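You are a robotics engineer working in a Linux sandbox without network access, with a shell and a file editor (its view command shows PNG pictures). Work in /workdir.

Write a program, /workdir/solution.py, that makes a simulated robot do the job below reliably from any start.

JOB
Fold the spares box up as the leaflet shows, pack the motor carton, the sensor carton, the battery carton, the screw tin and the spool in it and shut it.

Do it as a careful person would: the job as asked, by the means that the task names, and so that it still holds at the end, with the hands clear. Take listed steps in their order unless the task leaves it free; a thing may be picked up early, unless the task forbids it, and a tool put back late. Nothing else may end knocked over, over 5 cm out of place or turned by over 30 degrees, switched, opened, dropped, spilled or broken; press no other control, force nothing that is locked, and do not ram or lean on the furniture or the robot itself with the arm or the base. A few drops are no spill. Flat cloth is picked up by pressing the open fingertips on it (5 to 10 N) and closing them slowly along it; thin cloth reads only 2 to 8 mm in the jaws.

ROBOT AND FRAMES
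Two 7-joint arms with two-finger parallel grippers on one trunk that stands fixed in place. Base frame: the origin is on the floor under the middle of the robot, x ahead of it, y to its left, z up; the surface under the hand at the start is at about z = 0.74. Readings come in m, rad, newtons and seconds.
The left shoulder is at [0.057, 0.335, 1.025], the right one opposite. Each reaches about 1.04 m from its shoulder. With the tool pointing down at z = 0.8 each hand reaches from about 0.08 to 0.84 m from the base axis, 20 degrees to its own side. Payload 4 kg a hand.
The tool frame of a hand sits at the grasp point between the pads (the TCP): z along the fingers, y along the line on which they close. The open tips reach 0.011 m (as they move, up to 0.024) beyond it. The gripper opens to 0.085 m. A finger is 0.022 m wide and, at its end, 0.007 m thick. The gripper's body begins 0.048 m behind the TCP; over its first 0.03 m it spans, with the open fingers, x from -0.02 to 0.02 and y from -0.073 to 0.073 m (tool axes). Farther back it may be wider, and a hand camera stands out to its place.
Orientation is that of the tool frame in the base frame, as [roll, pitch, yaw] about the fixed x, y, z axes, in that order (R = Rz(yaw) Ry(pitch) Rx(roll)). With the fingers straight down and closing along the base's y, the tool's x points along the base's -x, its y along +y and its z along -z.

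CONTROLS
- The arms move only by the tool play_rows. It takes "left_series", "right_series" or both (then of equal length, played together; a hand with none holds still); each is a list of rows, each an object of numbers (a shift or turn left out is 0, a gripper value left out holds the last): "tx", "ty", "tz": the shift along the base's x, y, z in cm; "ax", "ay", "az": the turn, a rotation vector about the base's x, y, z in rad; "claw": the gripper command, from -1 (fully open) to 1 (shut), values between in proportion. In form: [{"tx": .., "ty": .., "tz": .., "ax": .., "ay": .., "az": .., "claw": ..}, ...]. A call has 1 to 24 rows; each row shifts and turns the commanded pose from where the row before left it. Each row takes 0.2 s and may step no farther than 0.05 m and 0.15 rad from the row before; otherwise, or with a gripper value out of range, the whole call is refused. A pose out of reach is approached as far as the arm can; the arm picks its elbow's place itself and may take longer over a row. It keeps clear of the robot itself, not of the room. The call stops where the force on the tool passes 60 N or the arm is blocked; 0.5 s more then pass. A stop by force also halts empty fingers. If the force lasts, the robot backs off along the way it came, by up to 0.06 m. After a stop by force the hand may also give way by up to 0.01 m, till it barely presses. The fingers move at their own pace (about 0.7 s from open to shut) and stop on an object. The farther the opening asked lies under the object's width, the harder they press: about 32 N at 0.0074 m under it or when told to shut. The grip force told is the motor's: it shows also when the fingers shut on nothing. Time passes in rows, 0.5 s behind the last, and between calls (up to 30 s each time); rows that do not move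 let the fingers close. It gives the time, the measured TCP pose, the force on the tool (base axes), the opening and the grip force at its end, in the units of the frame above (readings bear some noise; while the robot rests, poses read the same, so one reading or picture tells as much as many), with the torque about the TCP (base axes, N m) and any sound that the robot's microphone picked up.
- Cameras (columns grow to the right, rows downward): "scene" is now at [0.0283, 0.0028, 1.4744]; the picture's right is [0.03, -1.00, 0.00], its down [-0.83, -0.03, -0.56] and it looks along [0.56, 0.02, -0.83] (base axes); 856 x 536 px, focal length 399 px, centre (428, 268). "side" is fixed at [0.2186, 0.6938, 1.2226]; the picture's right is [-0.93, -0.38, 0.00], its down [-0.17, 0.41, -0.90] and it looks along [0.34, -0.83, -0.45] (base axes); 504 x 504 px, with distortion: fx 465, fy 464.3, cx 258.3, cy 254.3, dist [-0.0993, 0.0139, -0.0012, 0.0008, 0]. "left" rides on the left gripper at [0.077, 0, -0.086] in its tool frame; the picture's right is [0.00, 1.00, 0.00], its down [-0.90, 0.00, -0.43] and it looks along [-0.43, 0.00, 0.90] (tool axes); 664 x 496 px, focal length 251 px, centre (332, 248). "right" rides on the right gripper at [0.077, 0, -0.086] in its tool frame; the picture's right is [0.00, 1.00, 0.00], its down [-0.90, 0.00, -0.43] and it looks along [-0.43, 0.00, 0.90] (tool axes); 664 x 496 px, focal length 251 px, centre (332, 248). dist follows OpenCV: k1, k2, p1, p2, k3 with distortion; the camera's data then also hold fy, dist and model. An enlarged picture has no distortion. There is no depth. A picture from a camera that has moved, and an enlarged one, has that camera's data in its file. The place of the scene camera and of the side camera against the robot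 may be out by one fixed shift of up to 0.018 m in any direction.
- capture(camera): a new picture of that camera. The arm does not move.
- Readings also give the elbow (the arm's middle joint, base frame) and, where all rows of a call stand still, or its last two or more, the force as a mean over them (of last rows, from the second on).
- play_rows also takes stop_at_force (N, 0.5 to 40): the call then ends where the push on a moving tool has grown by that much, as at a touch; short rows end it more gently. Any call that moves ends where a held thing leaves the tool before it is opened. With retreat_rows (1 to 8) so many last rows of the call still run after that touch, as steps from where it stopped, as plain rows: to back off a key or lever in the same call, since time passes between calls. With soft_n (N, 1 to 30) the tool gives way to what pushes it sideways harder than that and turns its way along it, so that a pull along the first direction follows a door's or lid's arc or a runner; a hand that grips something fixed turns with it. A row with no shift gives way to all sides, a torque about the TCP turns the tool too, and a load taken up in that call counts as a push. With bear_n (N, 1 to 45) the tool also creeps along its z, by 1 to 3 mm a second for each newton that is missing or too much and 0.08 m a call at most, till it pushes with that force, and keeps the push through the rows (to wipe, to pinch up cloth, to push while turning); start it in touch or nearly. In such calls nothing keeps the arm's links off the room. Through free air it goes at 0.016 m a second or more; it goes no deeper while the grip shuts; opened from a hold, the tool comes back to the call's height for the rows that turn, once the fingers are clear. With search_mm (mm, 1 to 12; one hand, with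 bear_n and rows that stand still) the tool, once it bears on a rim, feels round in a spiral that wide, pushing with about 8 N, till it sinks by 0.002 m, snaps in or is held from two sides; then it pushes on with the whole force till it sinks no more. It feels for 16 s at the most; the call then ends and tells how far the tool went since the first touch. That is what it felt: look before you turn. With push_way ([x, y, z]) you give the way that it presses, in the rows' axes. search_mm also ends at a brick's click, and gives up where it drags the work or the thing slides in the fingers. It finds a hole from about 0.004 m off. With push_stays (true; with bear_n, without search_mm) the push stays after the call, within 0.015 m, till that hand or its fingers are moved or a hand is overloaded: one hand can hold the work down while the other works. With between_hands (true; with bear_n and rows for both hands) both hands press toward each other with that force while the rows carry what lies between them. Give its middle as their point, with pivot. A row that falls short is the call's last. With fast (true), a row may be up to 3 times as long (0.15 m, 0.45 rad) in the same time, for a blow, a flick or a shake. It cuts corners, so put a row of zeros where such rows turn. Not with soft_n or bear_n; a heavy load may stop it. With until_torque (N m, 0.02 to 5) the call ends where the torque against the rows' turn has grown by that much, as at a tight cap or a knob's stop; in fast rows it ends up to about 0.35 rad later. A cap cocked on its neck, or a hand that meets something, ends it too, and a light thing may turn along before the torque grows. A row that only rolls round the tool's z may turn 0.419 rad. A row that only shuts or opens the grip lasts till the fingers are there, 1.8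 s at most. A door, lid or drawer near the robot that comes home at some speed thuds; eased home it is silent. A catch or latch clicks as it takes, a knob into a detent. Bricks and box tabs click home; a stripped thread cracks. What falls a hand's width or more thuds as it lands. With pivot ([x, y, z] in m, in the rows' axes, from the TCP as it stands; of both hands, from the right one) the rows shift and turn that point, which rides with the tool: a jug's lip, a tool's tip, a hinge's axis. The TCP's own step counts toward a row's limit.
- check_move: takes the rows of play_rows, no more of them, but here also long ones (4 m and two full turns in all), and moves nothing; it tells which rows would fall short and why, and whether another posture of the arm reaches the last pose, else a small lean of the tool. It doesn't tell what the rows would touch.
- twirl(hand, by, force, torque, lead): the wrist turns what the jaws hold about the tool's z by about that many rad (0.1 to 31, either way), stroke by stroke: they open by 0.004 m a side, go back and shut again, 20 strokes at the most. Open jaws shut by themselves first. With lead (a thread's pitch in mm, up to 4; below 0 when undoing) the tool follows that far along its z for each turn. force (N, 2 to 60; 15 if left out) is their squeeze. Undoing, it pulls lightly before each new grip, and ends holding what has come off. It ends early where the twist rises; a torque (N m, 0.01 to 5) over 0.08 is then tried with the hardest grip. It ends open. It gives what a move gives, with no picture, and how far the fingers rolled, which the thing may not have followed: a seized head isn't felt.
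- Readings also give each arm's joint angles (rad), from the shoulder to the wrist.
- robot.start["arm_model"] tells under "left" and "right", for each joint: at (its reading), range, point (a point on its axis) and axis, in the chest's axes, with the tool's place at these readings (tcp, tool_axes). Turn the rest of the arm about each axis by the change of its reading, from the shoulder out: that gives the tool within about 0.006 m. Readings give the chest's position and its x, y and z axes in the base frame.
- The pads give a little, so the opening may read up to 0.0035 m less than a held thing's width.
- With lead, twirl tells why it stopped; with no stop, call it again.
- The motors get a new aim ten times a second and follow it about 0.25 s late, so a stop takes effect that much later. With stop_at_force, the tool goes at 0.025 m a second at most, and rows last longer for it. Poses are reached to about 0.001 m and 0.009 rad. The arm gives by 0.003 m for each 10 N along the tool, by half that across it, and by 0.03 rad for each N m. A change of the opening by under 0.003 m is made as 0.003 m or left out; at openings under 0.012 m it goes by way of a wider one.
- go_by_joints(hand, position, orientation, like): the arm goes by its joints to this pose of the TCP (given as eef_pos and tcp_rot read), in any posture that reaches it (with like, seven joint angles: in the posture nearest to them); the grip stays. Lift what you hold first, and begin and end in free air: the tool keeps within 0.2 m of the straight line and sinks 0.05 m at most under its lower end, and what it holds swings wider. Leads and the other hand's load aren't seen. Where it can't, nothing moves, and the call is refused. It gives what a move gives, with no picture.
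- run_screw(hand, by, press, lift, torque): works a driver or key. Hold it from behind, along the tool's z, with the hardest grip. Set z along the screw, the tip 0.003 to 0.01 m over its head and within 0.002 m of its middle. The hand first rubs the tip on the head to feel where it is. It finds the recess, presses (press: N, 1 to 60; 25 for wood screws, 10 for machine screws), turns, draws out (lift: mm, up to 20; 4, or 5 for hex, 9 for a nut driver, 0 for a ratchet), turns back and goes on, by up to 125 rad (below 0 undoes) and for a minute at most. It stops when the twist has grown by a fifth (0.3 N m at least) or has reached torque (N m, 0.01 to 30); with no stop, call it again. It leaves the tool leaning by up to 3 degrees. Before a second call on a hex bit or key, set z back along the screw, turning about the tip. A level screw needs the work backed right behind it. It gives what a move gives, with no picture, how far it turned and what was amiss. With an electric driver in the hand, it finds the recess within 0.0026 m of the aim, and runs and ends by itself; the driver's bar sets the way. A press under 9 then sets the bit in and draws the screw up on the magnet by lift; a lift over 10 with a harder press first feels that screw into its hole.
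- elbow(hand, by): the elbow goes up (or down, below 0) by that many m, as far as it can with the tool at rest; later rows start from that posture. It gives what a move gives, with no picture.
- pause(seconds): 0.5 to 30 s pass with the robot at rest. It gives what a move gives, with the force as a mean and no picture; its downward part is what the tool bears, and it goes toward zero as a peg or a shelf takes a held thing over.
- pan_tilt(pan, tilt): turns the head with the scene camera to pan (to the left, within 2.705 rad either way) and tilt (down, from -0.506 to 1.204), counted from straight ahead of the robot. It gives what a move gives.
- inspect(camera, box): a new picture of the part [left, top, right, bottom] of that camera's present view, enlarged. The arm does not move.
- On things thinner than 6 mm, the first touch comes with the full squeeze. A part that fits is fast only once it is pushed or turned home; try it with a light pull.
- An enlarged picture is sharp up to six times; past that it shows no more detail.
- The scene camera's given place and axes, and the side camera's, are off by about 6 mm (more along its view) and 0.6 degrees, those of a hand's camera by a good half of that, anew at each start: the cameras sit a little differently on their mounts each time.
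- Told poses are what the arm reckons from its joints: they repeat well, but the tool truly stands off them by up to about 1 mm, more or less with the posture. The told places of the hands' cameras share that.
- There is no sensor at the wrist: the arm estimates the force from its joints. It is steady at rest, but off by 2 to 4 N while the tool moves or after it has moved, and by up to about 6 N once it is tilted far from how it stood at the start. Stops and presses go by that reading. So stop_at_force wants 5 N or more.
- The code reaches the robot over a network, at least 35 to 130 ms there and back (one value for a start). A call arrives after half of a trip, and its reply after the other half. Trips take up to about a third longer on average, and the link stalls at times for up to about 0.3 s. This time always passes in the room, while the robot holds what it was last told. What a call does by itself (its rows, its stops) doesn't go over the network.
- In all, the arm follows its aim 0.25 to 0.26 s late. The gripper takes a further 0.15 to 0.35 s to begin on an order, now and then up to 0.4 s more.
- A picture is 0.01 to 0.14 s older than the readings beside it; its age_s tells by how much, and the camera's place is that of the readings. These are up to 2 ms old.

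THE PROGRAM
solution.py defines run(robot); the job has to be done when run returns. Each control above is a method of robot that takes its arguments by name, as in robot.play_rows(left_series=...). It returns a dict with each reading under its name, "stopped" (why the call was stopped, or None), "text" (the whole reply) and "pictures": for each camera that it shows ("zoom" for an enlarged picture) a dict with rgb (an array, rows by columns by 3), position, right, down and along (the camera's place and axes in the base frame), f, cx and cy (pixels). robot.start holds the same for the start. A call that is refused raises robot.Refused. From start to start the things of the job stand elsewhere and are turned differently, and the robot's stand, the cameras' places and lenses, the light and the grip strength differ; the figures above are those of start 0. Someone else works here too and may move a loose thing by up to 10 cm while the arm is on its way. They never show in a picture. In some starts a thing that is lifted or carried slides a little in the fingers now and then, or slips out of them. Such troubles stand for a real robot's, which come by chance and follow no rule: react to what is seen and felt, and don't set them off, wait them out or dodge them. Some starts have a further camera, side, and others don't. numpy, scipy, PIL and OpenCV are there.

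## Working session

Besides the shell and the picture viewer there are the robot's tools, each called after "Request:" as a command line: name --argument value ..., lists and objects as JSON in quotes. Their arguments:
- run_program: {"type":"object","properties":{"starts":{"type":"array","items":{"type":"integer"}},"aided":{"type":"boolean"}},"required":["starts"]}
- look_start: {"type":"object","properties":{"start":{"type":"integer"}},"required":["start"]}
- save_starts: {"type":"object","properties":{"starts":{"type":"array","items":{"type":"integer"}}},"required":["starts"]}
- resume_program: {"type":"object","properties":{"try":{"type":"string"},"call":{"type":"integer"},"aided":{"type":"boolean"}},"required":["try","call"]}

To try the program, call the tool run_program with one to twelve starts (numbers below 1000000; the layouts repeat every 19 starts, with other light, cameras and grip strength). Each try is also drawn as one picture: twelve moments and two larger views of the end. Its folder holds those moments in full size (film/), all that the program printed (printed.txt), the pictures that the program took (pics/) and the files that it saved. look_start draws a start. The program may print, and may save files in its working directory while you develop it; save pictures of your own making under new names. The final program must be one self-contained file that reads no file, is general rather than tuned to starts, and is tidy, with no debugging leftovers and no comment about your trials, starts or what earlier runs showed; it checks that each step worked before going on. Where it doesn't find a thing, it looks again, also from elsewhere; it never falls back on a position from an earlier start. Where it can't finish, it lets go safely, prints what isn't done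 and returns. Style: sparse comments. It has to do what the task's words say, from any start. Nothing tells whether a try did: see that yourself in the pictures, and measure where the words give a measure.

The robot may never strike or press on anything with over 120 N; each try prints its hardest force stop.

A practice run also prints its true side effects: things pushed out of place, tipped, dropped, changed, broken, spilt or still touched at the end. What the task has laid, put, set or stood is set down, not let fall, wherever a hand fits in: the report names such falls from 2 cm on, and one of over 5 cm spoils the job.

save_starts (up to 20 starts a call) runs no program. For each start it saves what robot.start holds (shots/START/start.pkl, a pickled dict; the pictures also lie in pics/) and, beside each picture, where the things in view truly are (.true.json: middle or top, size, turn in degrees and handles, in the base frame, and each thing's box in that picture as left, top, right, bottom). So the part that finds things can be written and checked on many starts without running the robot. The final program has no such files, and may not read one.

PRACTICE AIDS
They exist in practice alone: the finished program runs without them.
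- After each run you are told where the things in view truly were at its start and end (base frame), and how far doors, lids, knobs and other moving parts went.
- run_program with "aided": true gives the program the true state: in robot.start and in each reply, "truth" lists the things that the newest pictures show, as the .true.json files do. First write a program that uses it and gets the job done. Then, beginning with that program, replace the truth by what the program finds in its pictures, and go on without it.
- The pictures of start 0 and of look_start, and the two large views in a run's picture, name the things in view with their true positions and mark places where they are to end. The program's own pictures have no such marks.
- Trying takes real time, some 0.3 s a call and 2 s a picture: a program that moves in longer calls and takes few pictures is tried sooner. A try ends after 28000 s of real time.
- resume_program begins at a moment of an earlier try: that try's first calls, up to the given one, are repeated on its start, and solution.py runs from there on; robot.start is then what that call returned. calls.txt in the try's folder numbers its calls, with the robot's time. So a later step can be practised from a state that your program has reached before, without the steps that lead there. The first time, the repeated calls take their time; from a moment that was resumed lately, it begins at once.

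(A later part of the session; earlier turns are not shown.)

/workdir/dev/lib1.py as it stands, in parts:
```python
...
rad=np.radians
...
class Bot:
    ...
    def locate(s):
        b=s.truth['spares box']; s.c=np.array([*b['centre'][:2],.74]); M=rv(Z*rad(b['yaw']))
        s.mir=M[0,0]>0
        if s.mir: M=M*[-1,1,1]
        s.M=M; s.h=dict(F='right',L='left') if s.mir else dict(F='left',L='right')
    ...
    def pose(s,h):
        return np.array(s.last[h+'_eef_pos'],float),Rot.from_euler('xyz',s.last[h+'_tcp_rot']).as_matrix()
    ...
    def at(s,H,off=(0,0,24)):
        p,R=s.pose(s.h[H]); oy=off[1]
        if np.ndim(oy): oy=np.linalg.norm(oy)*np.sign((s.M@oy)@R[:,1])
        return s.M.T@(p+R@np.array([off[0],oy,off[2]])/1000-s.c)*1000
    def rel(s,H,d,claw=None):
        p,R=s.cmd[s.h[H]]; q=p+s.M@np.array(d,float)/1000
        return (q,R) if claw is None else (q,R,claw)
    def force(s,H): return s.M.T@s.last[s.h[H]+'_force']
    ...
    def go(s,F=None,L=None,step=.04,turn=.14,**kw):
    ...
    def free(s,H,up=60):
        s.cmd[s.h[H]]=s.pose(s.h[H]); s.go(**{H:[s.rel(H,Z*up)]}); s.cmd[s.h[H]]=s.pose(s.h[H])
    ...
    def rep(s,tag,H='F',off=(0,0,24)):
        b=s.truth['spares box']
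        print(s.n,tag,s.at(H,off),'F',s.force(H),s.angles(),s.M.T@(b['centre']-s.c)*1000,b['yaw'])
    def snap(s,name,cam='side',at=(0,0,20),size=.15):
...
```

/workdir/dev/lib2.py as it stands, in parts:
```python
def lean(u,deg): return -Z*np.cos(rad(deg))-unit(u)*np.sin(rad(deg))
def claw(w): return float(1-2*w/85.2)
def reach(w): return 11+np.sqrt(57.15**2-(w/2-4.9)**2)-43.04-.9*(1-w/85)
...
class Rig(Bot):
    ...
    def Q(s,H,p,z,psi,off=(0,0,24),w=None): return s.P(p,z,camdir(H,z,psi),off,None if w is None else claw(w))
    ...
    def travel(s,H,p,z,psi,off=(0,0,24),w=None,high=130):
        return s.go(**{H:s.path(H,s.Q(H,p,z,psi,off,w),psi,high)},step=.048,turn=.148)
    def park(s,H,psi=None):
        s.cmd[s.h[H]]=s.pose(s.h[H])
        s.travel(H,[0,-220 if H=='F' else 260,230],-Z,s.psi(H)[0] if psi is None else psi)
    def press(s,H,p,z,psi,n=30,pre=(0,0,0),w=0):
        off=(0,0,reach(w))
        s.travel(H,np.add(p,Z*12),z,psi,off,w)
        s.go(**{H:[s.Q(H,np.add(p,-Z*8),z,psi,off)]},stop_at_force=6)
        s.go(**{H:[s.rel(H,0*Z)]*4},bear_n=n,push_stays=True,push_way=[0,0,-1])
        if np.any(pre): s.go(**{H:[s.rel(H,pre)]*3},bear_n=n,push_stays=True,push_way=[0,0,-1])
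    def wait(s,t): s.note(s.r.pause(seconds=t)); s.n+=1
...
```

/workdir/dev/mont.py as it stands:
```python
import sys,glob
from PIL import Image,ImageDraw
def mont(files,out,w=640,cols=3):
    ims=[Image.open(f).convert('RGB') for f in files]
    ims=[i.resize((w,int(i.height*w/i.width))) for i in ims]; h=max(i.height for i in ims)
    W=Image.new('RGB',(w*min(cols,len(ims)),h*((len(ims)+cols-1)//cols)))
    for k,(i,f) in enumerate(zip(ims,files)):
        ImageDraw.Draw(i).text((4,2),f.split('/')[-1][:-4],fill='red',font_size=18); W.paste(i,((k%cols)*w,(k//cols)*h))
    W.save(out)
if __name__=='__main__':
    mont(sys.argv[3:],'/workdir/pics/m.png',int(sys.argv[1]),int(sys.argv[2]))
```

View /workdir/pics/m.png

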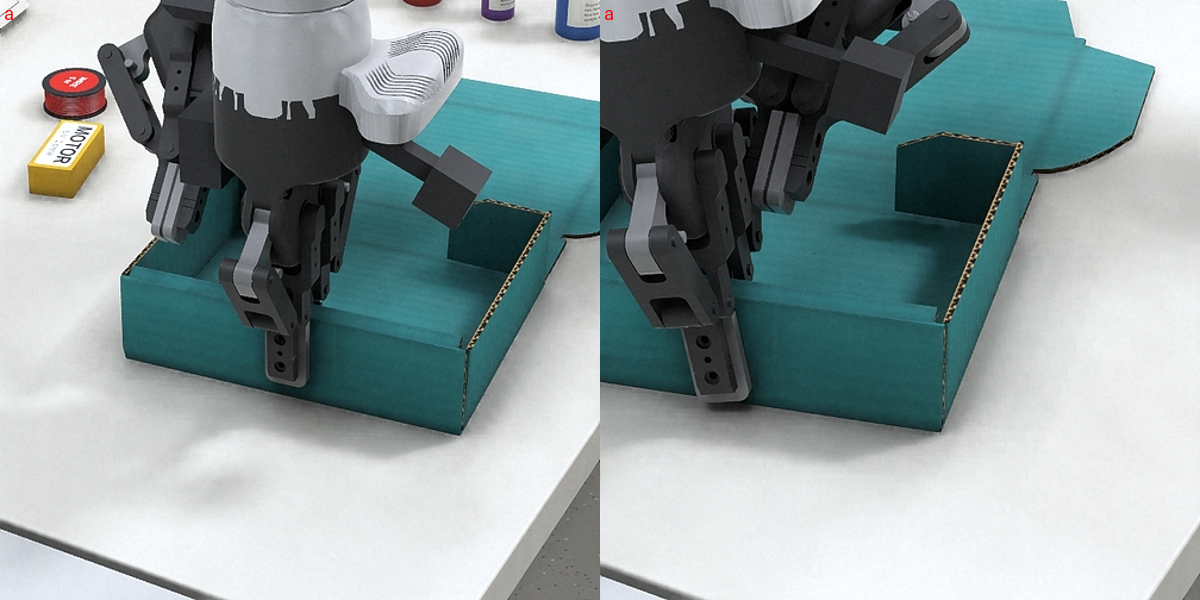

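```bash
cd /workdir && python3 - <<'EOF'
import json,glob,numpy as np
seen={}
for s in range(19):
  for f in glob.glob(f'shots/{s}/pics/*.true.json'):
    T=json.load(open(f))['things']
    bb=[t for t in T if t['name']=='spares box']
    if not bb: continue
    b=bb[0]; a=np.radians(b['yaw']); R=np.array([[np.cos(a),np.sin(a)],[-np.sin(a),np.cos(a)]])
    for t in T:
        if t['name'].startswith('spares') and 'centre' in t:
            seen.setdefault(t['name'],[]).append((R@(np.array(t['centre'][:2])-b['centre'][:2])*1000,t))
for n,v in seen.items():
    print(n,len(v),np.mean([k[0] for k in v],0).round(1),{k:x for k,x in v[0][1].items() if k not in('name','centre','box')})
EOF
```

```text
spares box 76 [0. 0.] {'size': [0.183, 0.153, 0.003], 'yaw': 162.0, 'tilt': 0, 'foot_top_z': [0.74, 0.743]}
spares box inner wall 52 [  -0. -155.] {'handles': [[0.511, 0.178, 0.741]], 'moves': 'turns', 'axis': [0.95, -0.31, 0.0], 'pivot': [0.499, 0.14, 0.741], 'now': 0.0, 'shut_open': [90.0, 0.0]}
spares box wall top 44 [ 1.00e-01 -1.28e+02] {'moves': 'turns', 'axis': [0.95, -0.31, 0.0], 'pivot': [0.497, 0.134, 0.741], 'now': -0.0, 'shut_open': [90.0, 0.0]}
spares box front wall 32 [   0.  -100.7] {'moves': 'turns', 'axis': [0.95, -0.31, 0.0], 'pivot': [0.482, 0.088, 0.741], 'now': -0.0, 'shut_open': [90.0, 0.0]}
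spares box right front ear 20 [ 115.5 -102.2] {'handles': [[0.391, 0.169, 0.741]], 'moves': 'turns', 'axis': [0.95, -0.31, 0.0], 'pivot': [0.37, 0.121, 0.741], 'now': -0.0, 'shut_open': [90.0, 0.0]}
spares box lid 52 [-1.000e-01  1.964e+02] {'moves': 'turns', 'axis': [-0.95, 0.31, 0.0], 'pivot': [0.419, -0.103, 0.741], 'now': 0.0, 'shut_open': [90.0, 0.0]}
spares box left lid wing 44 [-105.4  199.2] {'handles': [[0.505, -0.222, 0.741]], 'moves': 'turns', 'axis': [-0.31, -0.95, 0.0], 'pivot': [0.479, -0.198, 0.741], 'now': 0.0, 'shut_open': [90.0, 0.0]}
spares box back wall 40 [1.000e-01 1.009e+02] {'moves': 'turns', 'axis': [-0.95, 0.31, 0.0], 'pivot': [0.434, -0.057, 0.741], 'now': -0.0, 'shut_open': [90.0, 0.0]}
spares box lid flap 52 [-1.000e-01  2.874e+02] {'handles': [[0.364, -0.269, 0.741]], 'moves': 'turns', 'axis': [-0.95, 0.31, 0.0], 'pivot': [0.374, -0.239, 0.741], 'now': 0.0, 'shut_open': [90.0, 0.0]}
spares box left back ear 48 [-115.5  100.3] {'handles': [[0.521, -0.132, 0.741]], 'moves': 'turns', 'axis': [-0.95, 0.31, 0.0], 'pivot': [0.545, -0.09, 0.741], 'now': 0.0, 'shut_open': [90.0, 0.0]}
spares box right lid wing 32 [105.4 199. ] {'handles': [[0.503, 0.101, 0.741]], 'moves': 'turns', 'axis': [-0.01, -1.0, 0.0], 'pivot': [0.471, 0.087, 0.741], 'now': 0.0, 'shut_open': [90.0, 0.0]}
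spares box right side 8 [ 1.156e+02 -1.000e-01] {'moves': 'turns', 'axis': [-0.01, -1.0, 0.0], 'pivot': [0.473, -0.109, 0.741], 'now': 0.0, 'shut_open': [90.0, 0.0]}
spares box right back ear 16 [115.1 100.1] {'handles': [[0.466, -0.049, 0.741]], 'moves': 'turns', 'axis': [-0.98, -0.21, 0.0], 'pivot': [0.451, -0.004, 0.741], 'now': 0.0, 'shut_open': [90.0, 0.0]}
spares box left front ear 28 [-115.6 -102.5] {'handles': [[0.469, 0.272, 0.741]], 'moves': 'turns', 'axis': [0.99, 0.16, 0.0], 'pivot': [0.488, 0.222, 0.741], 'now': -0.0, 'shut_open': [90.0, 0.0]}
spares box left side 12 [-115.9   -0.2] {'moves': 'turns', 'axis': [0.16, -0.99, 0.0], 'pivot': [0.475, 0.146, 0.741], 'now': 0.0, 'shut_open': [90.0, 0.0]}
```

```bash
cd /workdir && cat > dev/e15.py <<'EOF'
def fine(B,tag=''): print(B.n,tag,' '.join('%s=%.1f'%(n[11:],t['now']) for n,t in B.truth.items() if 'now' in t and n in B.fresh and abs(t['now'])>5 and 'ear' not in n),'w',B.last['left_width'],'F',B.at('F'),B.force('F'),'L',B.at('L'),B.force('L'))
def run(robot):
    B=Rig(robot)
    B.free('L',40)
    z=lean(Y,45); corner=(0,-Y*7,24)
    B.go(L=[B.Q('L',[-66,10,45],z,0,corner),B.Q('L',[-66,-58,22],z,0,corner)])
    B.go(L=[B.Q('L',[-66,-58,0],z,0,corner)],stop_at_force=6)
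    B.go(L=[B.rel('L',0*Z)]*4,bear_n=25,push_stays=True,push_way=[0,0,-1]); fine(B,'held')
    B.go(F=[B.rel('F',0*Z,claw(45))]*4); fine(B,'open')
    B.free('F',60); fine(B,'up')
    B.go(F=[B.rel('F',0*Z,1)]*4)
    B.snap('a',at=(0,-80,40),size=.12)
    for h in(60,52,48,44,40,36,32):
        B.go(F=[B.Q('F',[10,-72,h],-Z,0)]*2,step=.007); fine(B,'press')
    B.cmd['right']=B.pose('right')
    B.go(L=[B.rel('L',Z*2)]*2); fine(B,'lift')
    for i in range(6):
        B.go(L=[B.rel('L',-Y*4)]*2); fine(B,'push')
    B.snap('b',at=(0,-80,40),size=.12)
    B.go(L=[B.rel('L',Y*30+Z*10)]*2); fine(B,'L off')
    B.free('F',60); fine(B,'F off')
    B.snap('c',at=(0,-80,40),size=.12)
EOF
cat dev/lib1.py dev/lib2.py dev/e15.py > solution.py
```

```text
(no output)
```

Request:
resume_program --try "runs/019_start3" --call 113 --aided true

```text
start 3: the program ran to its end; ended at 277 s after 27 calls; force stops 0; side effects: kit box is still touched; kit box inner is still touched; picture: runs/024_start3/film.png
truly, at the start (base frame, m): spares box middle [0.549, 0.092, 0.741], turned -168.0 degrees; motor carton middle [0.756, 0.037, 0.75], turned 105.0 degrees; spares box inside top [0.55, 0.091, 0.743], turned -168.0 degrees; sensor carton middle [0.778, 0.203, 0.749], turned 153.0 degrees; battery carton middle [0.803, 0.264, 0.748], turned -177.0 degrees; screw tin middle [0.769, -0.209, 0.748], turned 179.0 degrees; spool middle [0.803, -0.042, 0.749], turned 91.0 degrees; alcohol bottle middle [0.553, -0.308, 0.786], turned -90.0 degrees; spares box right lid wing middle [0.488, -0.125, 0.741], turned to 0.0 degrees (shut 90.0, open 0.0); flux bottle middle [0.492, -0.308, 0.772], turned -90.0 degrees; lens fluid bottle middle [0.435, -0.308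, 0.781], turned -90.0 degrees; spares box lid flap middle [0.61, -0.189, 0.741], turned to 0.0 degrees (shut 90.0, open 0.0); glue remover bottle middle [0.615, -0.308, 0.777], turned -90.0 degrees; spares box lid middle [0.591, -0.1, 0.741], turned to 0.0 degrees (shut 90.0, open 0.0); contact cleaner bottle middle [0.675, -0.308, 0.79], turned -90.0 degrees; spares box right back ear middle [0.458, -0.03, 0.741], turned to 0.0 degrees (shut 90.0, open 0.0)
truly, at the end (base frame, m): spares box middle [0.539, 0.114, 0.741], turned -170.0 degrees; motor carton middle [0.756, 0.037, 0.75], turned 105.0 degrees; spares box inside top [0.539, 0.112, 0.743], turned -170.0 degrees; sensor carton middle [0.778, 0.203, 0.749], turned 153.0 degrees; battery carton middle [0.803, 0.264, 0.748], turned -177.0 degrees; screw tin middle [0.769, -0.209, 0.748], turned 179.0 degrees; spool middle [0.803, -0.042, 0.749], turned 91.0 degrees; spares box left side middle [0.63, 0.13, 0.766], turned to 88.5 degrees (shut 90.0, open 0.0); spares box wall top middle [0.526, 0.189, 0.791], turned to 67.4 degrees (shut 90.0, open 0.0); spares box inner wall middle [0.529, 0.171, 0.775], turned to 74.0 degrees (shut 90.0, open 0.0); spares box front wall middle [0.525, 0.191, 0.766], turned to 86.1 degrees (shut 90.0, open 0.0); spares box left back ear middle [0.616, 0.051, 0.766], turned to 86.8 degrees (shut 90.0, open 0.0); spares box right front ear middle [0.464, 0.175, 0.766], turned to 89.3 degrees (shut 90.0, open 0.0); spares box right side middle [0.448, 0.098, 0.766], turned to 88.5 degrees (shut 90.0, open 0.0); spares box back wall middle [0.556, 0.014, 0.742], turned to 0.0 degrees (shut 90.0, open 0.0); spares box right back ear middle [0.488, 0.03, 0.766], turned to 89.3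 degrees (shut 90.0, open 0.0)
truly, parts that move: spares box right lid wing turns from 90 (shut) to 0 (open) degrees: 0 at the start, 0 to 0 on the way, 0 at the end; spares box lid flap turns from 90 (shut) to 0 (open) degrees: 0 at the start, 0 to 0 on the way, 0 at the end; spares box lid turns from 90 (shut) to 0 (open) degrees: 0 at the start, 0 to 0 on the way, 0 at the end; spares box right back ear turns from 90 (shut) to 0 (open) degrees: 0 at the start, 0 to 89.3 on the way, 89.3 at the end; spares box inner wall turns from 90 (shut) to 0 (open) degrees: 122.3 at the start, 68.7 to 122.3 on the way, 74 at the end; spares box wall top turns from 90 (shut) to 0 (open) degrees: 56.7 at the start, 46.8 to 92.1 on the way, 67.4 at the end; spares box front wall turns from 90 (shut) to 0 (open) degrees: 90.6 at the start, 86.1 to 90.6 on the way, 86.1 at the end; spares box back wall turns from 90 (shut) to 0 (open) degrees: 0 at the start, -0.4 to 0 on the way, 0 at the end
nt wall=88.7 right side=87.7 left side=87.7 w 0.0 F [  9.7 -72.1  54.1] [ 4.  -1.3  6.4] L [-76.5 -49.1   5.7] [ 6.8  5.6 21.5]
12 press inner wall=108.6 wall top=48.2 front wall=88.7 right side=87.6 left side=87.6 w 0.0 F [  9.5 -72.4  53.7] [ 4.2 -3.  13.1] L [-76.5 -49.1   5.7] [ 6.5  5.4 21.2]
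13 press inner wall=108.1 wall top=48.7 front wall=88.7 right side=87.6 left side=87.6 w 0.0 F [  9.3 -71.6  53.9] [ 6.1 -2.8 20.6] L [-76.5 -49.1   5.7] [ 6.2  5.4 21.4]
14 press inner wall=89.7 wall top=68.8 front wall=90.3 right side=87.8 left side=87.7 w 0.0 F [  9.2 -68.5  51.5] [ 5.1  0.6 24. ] L [-76.5 -49.1   5.7] [ 6.1  5.2 20.8]
15 press inner wall=81.0 wall top=77.4 front wall=90.0 right side=88.3 left side=88.2 w 0.0 F [  9.1 -68.1  50.4] [ 5.   0.7 28.3] L [-76.6 -49.2   5.8] [ 6.5  5.4 21.2]
16 press inner wall=75.6 wall top=85.6 front wall=90.5 right side=89.0 left side=88.8 w 0.0 F [  8.9 -67.3  49.3] [ 6.   0.7 34.3] L [-76.6 -49.2   5.8] [ 7.3  5.8 21.3]
17 lift inner wall=69.7 wall top=91.3 front wall=88.7 right side=89.3 left side=89.2 w 0.0 F [  8.8 -68.7  48.9] [ 6.8 -0.4 32.6] L [-76.5 -49.1   5.9] [ 6.6  5.3 18.7]
18 push inner wall=69.7 wall top=91.4 front wall=88.8 right side=89.3 left side=89.2 w 0.0 F [  8.7 -68.7  48.9] [ 6.5 -0.5 32.5] L [-76.6 -49.2   5.8] [ 9.9 11.8 20.2]
19 push inner wall=69.4 wall top=91.6 front wall=88.8 right side=89.3 left side=89.3 w 0.0 F [  8.3 -68.9  48.9] [ 6.4 -1.4 33. ] L [-77.3 -50.7   5.7] [ 7.2 13.7 19.2]
20 push inner wall=69.1 wall top=91.8 front wall=88.8 right side=89.3 left side=89.3 w 0.0 F [  8.1 -69.   48.5] [ 5.7 -1.4 32.7] L [-78.8 -53.8   5.7] [ 6.  16.  19.8]
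21 push inner wall=69.0 wall top=91.9 front wall=88.8 right side=89.3 left side=89.3 w 0.0 F [  7.6 -69.6  48.4] [ 4.6 -1.9 32.3] L [-79.7 -56.5   5.7] [ 6.1 15.8 20. ]
22 push inner wall=68.9 wall top=92.0 front wall=88.8 right side=89.4 left side=89.4 w 0.0 F [  7.2 -70.1  48.4] [ 4.6 -2.5 32.4] L [-80.6 -58.8   5.7] [ 4.2 18.4 20.2]
23 push inner wall=68.8 wall top=92.1 front wall=88.7 right side=89.4 left side=89.4 w 0.0 F [  7.1 -70.9  48.3] [ 4.3 -3.2 32.3] L [-81.5 -62.    5.6] [ 4.4 19.2 19.9]
25 L off inner wall=68.7 wall top=92.1 front wall=88.7 right side=89.4 left side=89.4 w 0.0 F [  7.  -70.9  48.3] [ 4.7 -3.  32.9] L [-74.2 -46.2   5.7] [ 0.4 -0.7  5.7]
26 F off inner wall=73.9 wall top=67.4 front wall=86.1 right side=88.5 left side=88.5 w 0.0 F [  9.8 -71.9  91.1] [ 0.6 -1.2 -1.1] L [-74.3 -45.6   5.7] [1.7 0.  6.2]
```

```bash
cd /workdir && head -5 runs/024_start3/printed.txt; cat > dev/e16.py <<'EOF'
def fine(B,tag=''): print(B.n,tag,' '.join('%s=%.1f'%(n[11:],t['now']) for n,t in B.truth.items() if 'now' in t and n in B.fresh and abs(t['now'])>5 and 'ear' not in n and 'side' not in n),'w',B.last['left_width'],'F',B.at('F'),B.force('F'),'L',B.at('L'),B.force('L'))
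def run(robot):
    B=Rig(robot)
    B.go(L=[B.rel('L',Z*13)]*2); fine(B,'lift')
    for i in range(7):
        B.go(L=[B.rel('L',-Y*4)]*2); fine(B,'push')
    B.snap('b',at=(0,-80,40),size=.12)
    B.go(L=[B.rel('L',Y*35+Z*10)]*2); fine(B,'L off')
    B.free('F',60); fine(B,'F off')
    B.snap('c',at=(0,-80,40),size=.12)
EOF
cat dev/lib1.py dev/lib2.py dev/e16.py > solution.py
```

```text
4 held inner wall=119.9 wall top=59.6 front wall=90.5 right side=87.8 left side=87.9 w 0.0092 F [  1.5 -72.9  14.5] [-0.4  3.  -1.9] L [-75.4 -48.3   5.6] [1.2 2.2 3.1]
5 open inner wall=109.7 wall top=47.4 front wall=88.7 right side=87.7 left side=87.7 w 0.0451 F [  1.9 -72.8  14.8] [ 0.2  1.6 -2.2] L [-76.2 -49.    5.6] [ 6.6  5.3 20.2]
6 up inner wall=109.7 wall top=47.3 front wall=88.7 right side=87.7 left side=87.7 w 0.0451 F [  1.9 -73.1  75.6] [-0.6 -0.1 -1. ] L [-76.2 -49.1   5.6] [ 6.3  5.2 20.3]
10 press inner wall=109.7 wall top=47.3 front wall=88.7 right side=87.7 left side=87.7 w 0.0 F [ 10.  -71.7  59.4] [ 2.7 -0.9 -1.2] L [-76.4 -49.2   5.6] [ 6.9  5.8 21.6]
11 press inner wall=109.9 wall top=46.8 front wall=88.7 right side=87.7 left side=87.7 w 0.0 F [  9.7 -72.1  54.1] [ 4.  -1.3  6.4] L [-76.5 -49.1   5.7] [ 6.8  5.6 21.5]
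```

Request:
resume_program --try "runs/024_start3" --call 129 --aided true

```text
start 3: the program ran to its end; ended at 279 s after 13 calls; force stops 0; side effects: kit box left back ear is still touched; picture: runs/025_start3/film.png
truly, at the start (base frame, m): spares box middle [0.549, 0.092, 0.741], turned -168.0 degrees; motor carton middle [0.756, 0.037, 0.75], turned 105.0 degrees; spares box inside top [0.55, 0.091, 0.743], turned -168.0 degrees; sensor carton middle [0.778, 0.203, 0.749], turned 153.0 degrees; battery carton middle [0.803, 0.264, 0.748], turned -177.0 degrees; screw tin middle [0.769, -0.209, 0.748], turned 179.0 degrees; spool middle [0.803, -0.042, 0.749], turned 91.0 degrees; alcohol bottle middle [0.553, -0.308, 0.786], turned -90.0 degrees; spares box right lid wing middle [0.488, -0.125, 0.741], turned to 0.0 degrees (shut 90.0, open 0.0); flux bottle middle [0.492, -0.308, 0.772], turned -90.0 degrees; lens fluid bottle middle [0.435, -0.308, 0.781], turned -90.0 degrees; spares box lid flap middle [0.61, -0.189, 0.741], turned to 0.0 degrees (shut 90.0, open 0.0); glue remover bottle middle [0.615, -0.308, 0.777], turned -90.0 degrees; spares box lid middle [0.591, -0.1, 0.741], turned to 0.0 degrees (shut 90.0, open 0.0); contact cleaner bottle middle [0.675, -0.308, 0.79], turned -90.0 degrees; spares box right back ear middle [0.458, -0.03, 0.741], turned to 0.0 degrees (shut 90.0, open 0.0)
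truly, at the end (base frame, m): spares box middle [0.536, 0.131, 0.742], turned -172.0 degrees; motor carton middle [0.756, 0.037, 0.75], turned 105.0 degrees; spares box inside top [0.536, 0.13, 0.743], turned -172.0 degrees; sensor carton middle [0.778, 0.203, 0.749], turned 153.0 degrees; battery carton middle [0.803, 0.264, 0.748], turned -177.0 degrees; screw tin middle [0.769, -0.209, 0.748], turned 179.0 degrees; spool middle [0.803, -0.042, 0.749], turned 91.0 degrees; spares box left side middle [0.628, 0.144, 0.766], turned to 86.2 degrees (shut 90.0, open 0.0); spares box inner wall middle [0.525, 0.211, 0.791], turned to 67.2 degrees (shut 90.0, open 0.0); spares box left front ear middle [0.589, 0.215, 0.767], turned to 84.9 degrees (shut 90.0, open 0.0); spares box wall top middle [0.522, 0.235, 0.783], turned to 48.7 degrees (shut 90.0, open 0.0); spares box left back ear middle [0.623, 0.048, 0.767], turned to 39.1 degrees (shut 90.0, open 0.0); spares box right front ear middle [0.462, 0.197, 0.768], turned to 86.1 degrees (shut 90.0, open 0.0); spares box front wall middle [0.524, 0.222, 0.761], turned to 53.3 degrees (shut 90.0, open 0.0); spares box back wall middle [0.549, 0.031, 0.741], turned to -0.0 degrees (shut 90.0, open 0.0); spares box right side middle [0.443, 0.119, 0.766], turned to 86.0 degrees (shut 90.0, open 0.0)
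truly, parts that move: spares box right lid wing turns from 90 (shut) to 0 (open) degrees: 0 at the start, 0 to 0 on the way, 0 at the end; spares box lid flap turns from 90 (shut) to 0 (open) degrees: 0 at the start, 0 to 0 on the way, 0 at the end; spares box lid turns from 90 (shut) to 0 (open) degrees: 0 at the start, 0 to 0 on the way, 0 at the end; spares box right back ear turns from 90 (shut) to 0 (open) degrees: 0 at the start, 0 to 89.3 on the way, 89.1 at the end; spares box inner wall turns from 90 (shut) to 0 (open) degrees: 122.3 at the start, 67.2 to 122.3 on the way, 67.2 at the end; spares box wall top turns from 90 (shut) to 0 (open) degrees: 56.7 at the start, 46.8 to 91.7 on the way, 48.7 at the end; spares box front wall turns from 90 (shut) to 0 (open) degrees: 90.6 at the start, 53.3 to 90.6 on the way, 53.3 at the end; spares box back wall turns from 90 (shut) to 0 (open) degrees: 0 at the start, -0.4 to 0 on the way, -0 at the end
1 lift wall top=91.4 inner wall=69.6 front wall=88.7 w 0.0 F [ 10.2 -67.7  48.9] [ 7.8 -0.2 33.3] L [-74.8 -48.    5.9] [0.6 1.4 4.4]
2 push wall top=91.5 inner wall=69.5 front wall=88.7 w 0.0 F [ 10.1 -67.7  48.9] [ 7.7 -0.3 33. ] L [-74.8 -47.9   5.8] [2.9 7.1 5.9]
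3 push wall top=91.6 inner wall=69.4 front wall=88.8 w 0.0 F [ 10.  -67.7  48.8] [ 7.5 -0.4 32.8] L [-75.1 -52.1   5.8] [3.2 8.2 5.8]
4 push wall top=91.7 inner wall=69.4 front wall=88.7 w 0.0 F [  9.8 -67.9  48.8] [ 7.8 -0.6 33.3] L [-75.5 -52.7   5.7] [ 3.4 12.5  6.6]
5 push wall top=91.6 inner wall=69.4 front wall=88.7 w 0.0 F [  8.8 -69.2  48.3] [ 6.4 -2.3 32.6] L [-77.  -57.9   6.2] [2.6 9.9 6.1]
6 push wall top=91.6 inner wall=69.5 front wall=88.7 w 0.0 F [  8.4 -69.7  48.3] [ 5.6 -3.  32.3] L [-77.4 -60.7   5.9] [ 1.6 12.2  6.1]
7 push wall top=74.6 inner wall=83.3 front wall=87.9 w 0.0 F [ 10.6 -71.3  31. ] [-0.4  1.6 -1.3] L [-74.6 -72.9   5.8] [1.9 0.9 4.3]
8 push wall top=72.8 inner wall=84.3 front wall=87.8 w 0.0 F [ 10.8 -71.2  30.9] [-0.5  1.7 -1.2] L [-75.5 -75.4   5.7] [2.5 4.5 5.7]
11 L off wall top=62.9 inner wall=81.8 front wall=86.3 w 0.0 F [ 10.6 -71.1  31.4] [-1.2  0.9  0.7] L [-75.2 -39.6  12. ] [-0.2  1.4 -0.2]
12 F off wall top=48.7 inner wall=67.2 front wall=53.3 w 0.0 F [ 10.5 -71.2  91.1] [ 0.9  1.1 -4.1] L [-75.2 -39.6  12. ] [-0.4  1.9  0. ]
```

```bash
cd /workdir && python3 dev/mont.py 600 3 runs/024_start3/a.png runs/024_start3/b.png runs/025_start3/b.png
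```

```text
(no output)
```

View /workdir/pics/m.png

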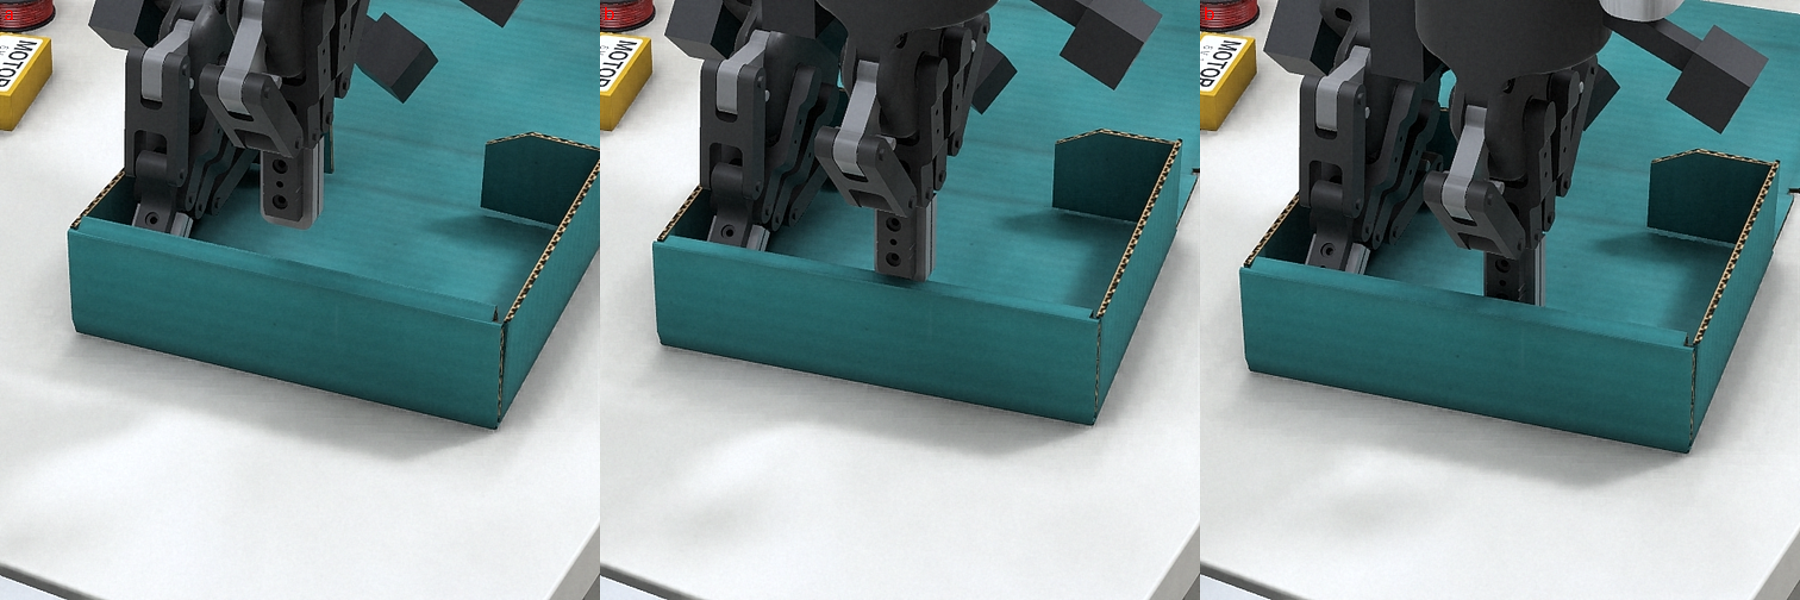

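```bash
cd /workdir && cat > dev/e17.py <<'EOF'
def fine(B,tag=''): print(B.n,tag,' '.join('%s=%.1f'%(n[11:],t['now']) for n,t in B.truth.items() if 'now' in t and n in B.fresh and abs(t['now'])>5 and 'ear' not in n and 'side' not in n),'w',B.last['left_width'],B.last['left_finger_force'],'F',B.at('F'),B.force('F'))
def run(robot):
    B=Rig(robot); B.wait(5); fine(B)
    B.go(F=[B.rel('F',Z*40)]); fine(B,'off'); B.go(F=[B.rel('F',X*10,claw(50))]*3); B.cmd['left']=B.pose('left')
    K=lambda s,h,w:B.Q('F',[20,-s,h],-Z,0,(0,0,reach(w)),w)
    B.go(F=[K(66,65,50),K(66,16,50)]); fine(B,'down')
    for s,w in((67,36),(69,28),(71,20),(72,16),(73,12),(73.2,0)):
        B.go(F=[K(s,16,w)]*3); fine(B,'shut')
    for h in(12,8,4,0):
        B.go(F=[K(73.2,h,0)]*2); fine(B,'drag')
    B.go(F=[K(73.2,14,30)]*3); fine(B,'open')
    B.snap('b',at=(0,-80,40),size=.12)
EOF
cat dev/lib1.py dev/lib2.py dev/e17.py > solution.py
```

```text
(no output)
```

Request:
resume_program --try "runs/024_start3" --call 129 --aided true

```text
start 3: the program ran to its end; ended at 290 s after 17 calls; force stops 0; side effects: kit box is still touched; kit box left side is still touched; picture: runs/026_start3/film.png
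truly, at the start (base frame, m): spares box middle [0.549, 0.092, 0.741], turned -168.0 degrees; motor carton middle [0.756, 0.037, 0.75], turned 105.0 degrees; spares box inside top [0.55, 0.091, 0.743], turned -168.0 degrees; sensor carton middle [0.778, 0.203, 0.749], turned 153.0 degrees; battery carton middle [0.803, 0.264, 0.748], turned -177.0 degrees; screw tin middle [0.769, -0.209, 0.748], turned 179.0 degrees; spool middle [0.803, -0.042, 0.749], turned 91.0 degrees; alcohol bottle middle [0.553, -0.308, 0.786], turned -90.0 degrees; spares box right lid wing middle [0.488, -0.125, 0.741], turned to 0.0 degrees (shut 90.0, open 0.0); flux bottle middle [0.492, -0.308, 0.772], turned -90.0 degrees; lens fluid bottle middle [0.435, -0.308, 0.781], turned -90.0 degrees; spares box lid flap middle [0.61, -0.189, 0.741], turned to 0.0 degrees (shut 90.0, open 0.0); glue remover bottle middle [0.615, -0.308, 0.777], turned -90.0 degrees; spares box lid middle [0.591, -0.1, 0.741], turned to 0.0 degrees (shut 90.0, open 0.0); contact cleaner bottle middle [0.675, -0.308, 0.79], turned -90.0 degrees; spares box right back ear middle [0.458, -0.03, 0.741], turned to 0.0 degrees (shut 90.0, open 0.0)
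truly, at the end (base frame, m): spares box middle [0.533, 0.109, 0.741], turned -174.0 degrees; motor carton middle [0.756, 0.037, 0.75], turned 105.0 degrees; spares box inside top [0.533, 0.108, 0.743], turned -174.0 degrees; sensor carton middle [0.778, 0.203, 0.749], turned 153.0 degrees; battery carton middle [0.803, 0.264, 0.748], turned -177.0 degrees; screw tin middle [0.769, -0.209, 0.748], turned 179.0 degrees; spool middle [0.803, -0.042, 0.749], turned 91.0 degrees; spares box inner wall middle [0.526, 0.179, 0.768], turned to 106.2 degrees (shut 90.0, open 0.0); spares box front wall middle [0.525, 0.186, 0.766], turned to 89.7 degrees (shut 90.0, open 0.0); spares box wall top middle [0.525, 0.182, 0.791], turned to 72.6 degrees (shut 90.0, open 0.0); spares box left side middle [0.625, 0.119, 0.766], turned to 88.4 degrees (shut 90.0, open 0.0); spares box right front ear middle [0.463, 0.176, 0.766], turned to 89.6 degrees (shut 90.0, open 0.0); spares box right side middle [0.442, 0.099, 0.766], turned to 88.5 degrees (shut 90.0, open 0.0); spares box left back ear middle [0.606, 0.042, 0.766], turned to 86.8 degrees (shut 90.0, open 0.0); spares box right back ear middle [0.476, 0.029, 0.766], turned to 89.3 degrees (shut 90.0, open 0.0); spares box back wall middle [0.544, 0.009, 0.741], turned to 0.0 degrees (shut 90.0, open 0.0)
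truly, parts that move: spares box right lid wing turns from 90 (shut) to 0 (open) degrees: 0 at the start, 0 to 0 on the way, 0 at the end; spares box lid flap turns from 90 (shut) to 0 (open) degrees: 0 at the start, 0 to 0 on the way, 0 at the end; spares box lid turns from 90 (shut) to 0 (open) degrees: 0 at the start, 0 to 0 on the way, 0 at the end; spares box right back ear turns from 90 (shut) to 0 (open) degrees: 0 at the start, 0 to 89.3 on the way, 89.3 at the end; spares box wall top turns from 90 (shut) to 0 (open) degrees: 85.6 at the start, 71.2 to 91.6 on the way, 72.6 at the end; spares box left side turns from 90 (shut) to 0 (open) degrees: 88.8 at the start, 88.2 to 89.2 on the way, 88.4 at the end; spares box inner wall turns from 90 (shut) to 0 (open) degrees: 75.6 at the start, 69.4 to 108.9 on the way, 106.2 at the end; spares box front wall turns from 90 (shut) to 0 (open) degrees: 90.5 at the start, 88.1 to 90.5 on the way, 89.7 at the end
1  wall top=91.6 inner wall=69.4 front wall=88.8 w 0.0 23.7 F [ 10.  -67.7  48.8] [ 5.8 -0.8 32.9]
2 off wall top=74.2 inner wall=84.4 front wall=88.1 w 0.0 22.9 F [ 11.3 -71.3  71.1] [ 0.8  0.9 -2.4]
4 down wall top=73.2 inner wall=85.4 front wall=88.1 w 0.0505 0.0 F [ 20.2 -65.5  13. ] [ 0.  -1.8  0.8]
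5 shut wall top=73.0 inner wall=85.5 front wall=88.1 w 0.0365 0.0 F [ 19.6 -66.2  15.6] [ 1.3 -0.3 -0.1]
6 shut wall top=73.0 inner wall=85.6 front wall=88.1 w 0.0284 0.1 F [ 19.4 -68.5  15.9] [ 2.   0.6 -1.1]
7 shut wall top=72.8 inner wall=92.0 front wall=88.5 w 0.0208 0.6 F [ 20.1 -70.   16.2] [ 2.1  3.1 -2.3]
8 shut wall top=72.7 inner wall=97.3 front wall=89.0 w 0.0159 0.7 F [ 19.7 -71.   16.4] [ 2.   3.  -2.5]
9 shut wall top=71.8 inner wall=100.9 front wall=89.2 w 0.0135 3.6 F [ 19.7 -71.5  16.3] [ 1.   3.2 -1.9]
10 shut wall top=71.2 inner wall=108.9 front wall=89.9 w 0.0092 26.8 F [ 19.5 -73.6  16.3] [-0.3 -1.8  1.5]
11 drag wall top=71.2 inner wall=108.9 front wall=90.0 w 0.0092 26.5 F [ 19.5 -73.5  16.3] [ 1.6 -3.5  9.6]
12 drag wall top=71.3 inner wall=108.9 front wall=90.1 w 0.0092 26.1 F [ 19.4 -73.4  16.3] [ 3.5 -4.8 17.8]
13 drag wall top=71.5 inner wall=108.7 front wall=90.3 w 0.0092 26.5 F [ 19.5 -73.4  16.2] [ 5.  -5.7 23.4]
14 drag wall top=72.9 inner wall=107.3 front wall=90.4 w 0.0092 26.2 F [ 19.1 -73.5  15.1] [ 6.6 -7.5 31.3]
15 open wall top=72.6 inner wall=106.2 front wall=89.7 w 0.0305 0.0 F [ 19.4 -72.6  13.5] [0.3 0.6 0. ]
```

```bash
cd /workdir && cat > dev/e18.py <<'EOF'
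def fine(B,tag=''): print(B.n,tag,' '.join('%s=%.1f'%(n[11:],t['now']) for n,t in B.truth.items() if 'now' in t and n in B.fresh and abs(t['now'])>5 and 'ear' not in n and 'side' not in n),'w',B.last['left_width'],B.last['left_finger_force'],'F',B.at('F'),B.force('F'))
def run(robot):
    B=Rig(robot); print(list(robot.start))
    B.go(F=[B.rel('F',Z*70)]); fine(B,'off')
    B.go(L=[B.rel('L',Z*14+X*4),B.rel('L',Z*30+X*30+Y*10),B.rel('L',Z*100+X*30+Y*10)]); fine(B,'L off')
    B.go(F=[B.Q('F',[20,-72,70],-Z,0,w=0)]*3)
    for h in(52,48,44,40,36,32):
        r=B.go(F=[B.Q('F',[20,-72,h],-Z,0)]*2,step=.007); fine(B,'press')
    print(r['text'][-300:],list(r))
    B.go(F=[B.rel('F',Z*70)]); fine(B,'off')
    B.park('F',0); B.park('L',0); fine(B)
    B.snap('b',at=(0,-80,40),size=.12); B.snap('c','scene',at=(0,-40,20),size=.14)
EOF
cat dev/lib1.py dev/lib2.py dev/e18.py > solution.py; grep -n -i -E "click|sound" runs/026_start3/calls.txt; tail -3 runs/026_start3/calls.txt
```

```text
144 290.0 s play_rows
145 290.0 s capture
146 290.1 s inspect
```

Request:
resume_program --try "runs/026_start3" --call 144 --aided true

```text
start 3: the program ran to its end; ended at 307 s after 16 calls; force stops 0; side effects: none; picture: runs/027_start3/film.png
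truly, at the start (base frame, m): spares box middle [0.549, 0.092, 0.741], turned -168.0 degrees; motor carton middle [0.756, 0.037, 0.75], turned 105.0 degrees; spares box inside top [0.55, 0.091, 0.743], turned -168.0 degrees; sensor carton middle [0.778, 0.203, 0.749], turned 153.0 degrees; battery carton middle [0.803, 0.264, 0.748], turned -177.0 degrees; screw tin middle [0.769, -0.209, 0.748], turned 179.0 degrees; spool middle [0.803, -0.042, 0.749], turned 91.0 degrees; alcohol bottle middle [0.553, -0.308, 0.786], turned -90.0 degrees; spares box right lid wing middle [0.488, -0.125, 0.741], turned to 0.0 degrees (shut 90.0, open 0.0); flux bottle middle [0.492, -0.308, 0.772], turned -90.0 degrees; lens fluid bottle middle [0.435, -0.308, 0.781], turned -90.0 degrees; spares box lid flap middle [0.61, -0.189, 0.741], turned to 0.0 degrees (shut 90.0, open 0.0); glue remover bottle middle [0.615, -0.308, 0.777], turned -90.0 degrees; spares box lid middle [0.591, -0.1, 0.741], turned to 0.0 degrees (shut 90.0, open 0.0); contact cleaner bottle middle [0.675, -0.308, 0.79], turned -90.0 degrees; spares box right back ear middle [0.458, -0.03, 0.741], turned to 0.0 degrees (shut 90.0, open 0.0)
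truly, at the end (base frame, m): spares box middle [0.53, 0.108, 0.742], turned -173.0 degrees; motor carton middle [0.756, 0.037, 0.75], turned 105.0 degrees; spares box inside top [0.53, 0.106, 0.743], turned -173.0 degrees; sensor carton middle [0.778, 0.203, 0.749], turned 153.0 degrees; battery carton middle [0.803, 0.264, 0.748], turned -177.0 degrees; screw tin middle [0.769, -0.209, 0.748], turned 179.0 degrees; spool middle [0.803, -0.042, 0.749], turned 91.0 degrees; spares box wall top middle [0.522, 0.181, 0.79], turned to 87.8 degrees (shut 90.0, open 0.0); spares box lid flap middle [0.563, -0.178, 0.742], turned to 0.0 degrees (shut 90.0, open 0.0); spares box lid middle [0.552, -0.087, 0.741], turned to 0.0 degrees (shut 90.0, open 0.0); alcohol bottle middle [0.553, -0.308, 0.786], turned -90.0 degrees; spares box front wall middle [0.521, 0.184, 0.766], turned to 89.4 degrees (shut 90.0, open 0.0); spares box inner wall middle [0.522, 0.177, 0.766], turned to 91.4 degrees (shut 90.0, open 0.0); glue remover bottle middle [0.615, -0.308, 0.777], turned -90.0 degrees; spares box left lid wing middle [0.657, -0.078, 0.742], turned to 0.0 degrees (shut 90.0, open 0.0); spares box right front ear middle [0.459, 0.173, 0.766], turned to 89.6 degrees (shut 90.0, open 0.0)
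truly, parts that move: spares box right lid wing turns from 90 (shut) to 0 (open) degrees: 0 at the start, 0 to 0 on the way, 0 at the end; spares box lid flap turns from 90 (shut) to 0 (open) degrees: 0 at the start, 0 to 0 on the way, 0 at the end; spares box lid turns from 90 (shut) to 0 (open) degrees: 0 at the start, 0 to 0 on the way, 0 at the end; spares box right back ear turns from 90 (shut) to 0 (open) degrees: 0 at the start, 0 to 89.3 on the way, 89.2 at the end; spares box wall top turns from 90 (shut) to 0 (open) degrees: 85.6 at the start, 71.2 to 91.6 on the way, 87.8 at the end; spares box left side turns from 90 (shut) to 0 (open) degrees: 88.8 at the start, 88.2 to 89.2 on the way, 89.2 at the end; spares box inner wall turns from 90 (shut) to 0 (open) degrees: 75.6 at the start, 69.4 to 108.9 on the way, 91.4 at the end; spares box front wall turns from 90 (shut) to 0 (open) degrees: 90.5 at the start, 88.1 to 90.6 on the way, 89.4 at the end
['stopped', 'text', 't', 'left_eef_pos', 'left_tcp_rot', 'left_force', 'left_mean force', 'left_ft_torque', 'left_width', 'left_finger_force', 'left_joint angles', 'left_elbow', 'right_eef_pos', 'right_tcp_rot', 'right_force', 'right_mean force', 'right_still pressing with', 'right_ft_torque', 'right_width', 'right_finger_force', 'right_joint angles', 'right_elbow', "left joints allow a turn about the tool's z of", 'chest position', 'chest axes', 'head pan, tilt', 'truth', 'pictures', 'arm_model']
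1 off inner wall=106.2 front wall=89.7 wall top=72.6 w 0.0305 0.1 F [ 20.9 -73.3  83.9] [ 2.   0.7 -0.3]
2 L off inner wall=106.2 front wall=89.7 wall top=72.6 w 0.0305 0.0 F [ 20.4 -72.8  82.8] [2.5 0.2 0.3]
4 press inner wall=106.1 front wall=89.7 wall top=72.6 w 0.0 20.6 F [ 20.6 -72.4  52.7] [2.7 1.8 0.4]
5 press inner wall=102.7 front wall=89.7 wall top=76.2 w 0.0 21.3 F [ 20.5 -72.3  51.9] [4.1 0.8 6.1]
  !! 6 ['heard: click, click']
6 press inner wall=98.0 front wall=90.4 wall top=81.1 w 0.0 19.3 F [ 20.4 -71.2  51.2] [ 5.6 -0.3 12.3]
7 press inner wall=98.0 front wall=90.5 wall top=81.1 w 0.0 19.0 F [ 20.4 -70.9  51.1] [ 7.3 -1.3 19.5]
8 press inner wall=95.3 front wall=90.6 wall top=84.0 w 0.0 18.8 F [ 20.4 -70.9  50.8] [ 9.  -2.5 27.1]
9 press inner wall=91.7 front wall=90.6 wall top=88.4 w 0.0 18.6 F [ 20.4 -70.7  50.5] [10.6 -3.8 35.1]
 [-0.007, 1.237, -1.082, 1.253, 0.44, 0.689, 2.557]
right_elbow: [0.4559, -0.341, 1.168]
left joints allow a turn about the tool's z of: [1.222, -6.283]
chest position: [-0.0007, -0.0, 1.0249]
chest axes: [[1.0, 0.0, 0.0008], [0.0, 1.0, 0.0001], [-0.0008, -0.0001, 1.0]]
head pan, tilt: [0.01, 0.894] ['stopped', 'text', 't', 'left_eef_pos', 'left_tcp_rot', 'left_force', 'left_ft_torque', 'left_width', 'left_finger_force', 'left_joint angles', 'left_elbow', 'right_eef_pos', 'right_tcp_rot', 'right_force', 'right_ft_torque', 'right_width', 'right_finger_force', 'right_joint angles', 'right_elbow', "left joints allow a turn about the tool's z of", 'chest position', 'chest axes', 'head pan, tilt', 'truth', 'pictures']
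10 off inner wall=91.4 front wall=89.4 wall top=87.8 w 0.0 21.4 F [ 20.4 -72.1 102.8] [ 1.6 -1.  -2.2]
12  inner wall=91.4 front wall=89.4 wall top=87.8 w 0.0 21.2 F [  -0.  -220.2  230.2] [ 1.5 -0.6 -2. ]
```

```bash
cd /workdir
tail -5 runs/027_start3/calls.txt
cat > dev/e19.py <<'EOF'
def flat(B,H,root,u,n,psi,top,hold=10,push=14):
    root=np.array(root,float); nose=(0,u*42.5,11)
    z=lean(u,3); Q=lambda s,h:B.Q(H,root+u*s+Z*h,z,psi,nose)
    B.travel(H,root+u*(n+7)+Z*10,z,psi,nose,85)
    B.go(**{H:[Q(n+7,-5)]},stop_at_force=6); z0=B.at(H,nose)[2]
    way=[Q(s,z0-1) for s in(n-1,n-push/2-1,n-push-1)]
    for a in (5,12,20,28,36,44,52): way.append(Q(-2+(n-push+1)*np.cos(rad(a)),z0+1+(n-7)*np.sin(rad(a))))
    B.go(**{H:way}); B.rep('lifted',H,nose); B.wait(2)
    B.go(**{H:[Q(n+10,n-10)]}); B.rep('free',H,nose); B.locate()
    z=lean(u,20)
    def pol(a,r=.7*n,off=1.5):
        a=rad(a); return Q(r*np.cos(a)+off*np.sin(a),1.5+r*np.sin(a)-off*np.cos(a))
    B.go(**{H:[Q(n+10,5),Q(n-4,5)]+[pol(a) for a in np.linspace(20,top,13)]},step=.012); B.wait(hold); B.rep('held',H,nose)
    B.go(**{H:[pol(a) for a in np.linspace(140,60,6)]},step=.012); B.rep('rest',H,nose)
    B.free(H,70)
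def run(robot):
    B=Rig(robot)
    B.press('F',[-20,140,3],lean(-Y,35),0,36,pre=Y*6); B.locate()
    flat(B,'L',[20,267.7,0],Y,39.3,0,170,push=11)
    B.free('F',20); B.park('L',270)
    for sg in(1,-1):
        B.press('F',[0,148,3],lean(-Y,30),0,36,pre=X*sg*5); B.locate()
        flat(B,'L',[sg*87.1,222,0],X*sg,40,270,150,push=11)
        B.free('F',20)
    B.park('F',0); B.park('L',0); B.rep('end')
    B.snap('b',at=(0,120,30),size=.2); B.snap('c','scene',at=(0,100,20),size=.22)
EOF
cat dev/lib1.py dev/lib2.py dev/e19.py > solution.py
```

```text
156 306.1 s play_rows
157 306.2 s capture
158 306.2 s inspect
159 306.5 s capture
160 306.5 s inspect
```

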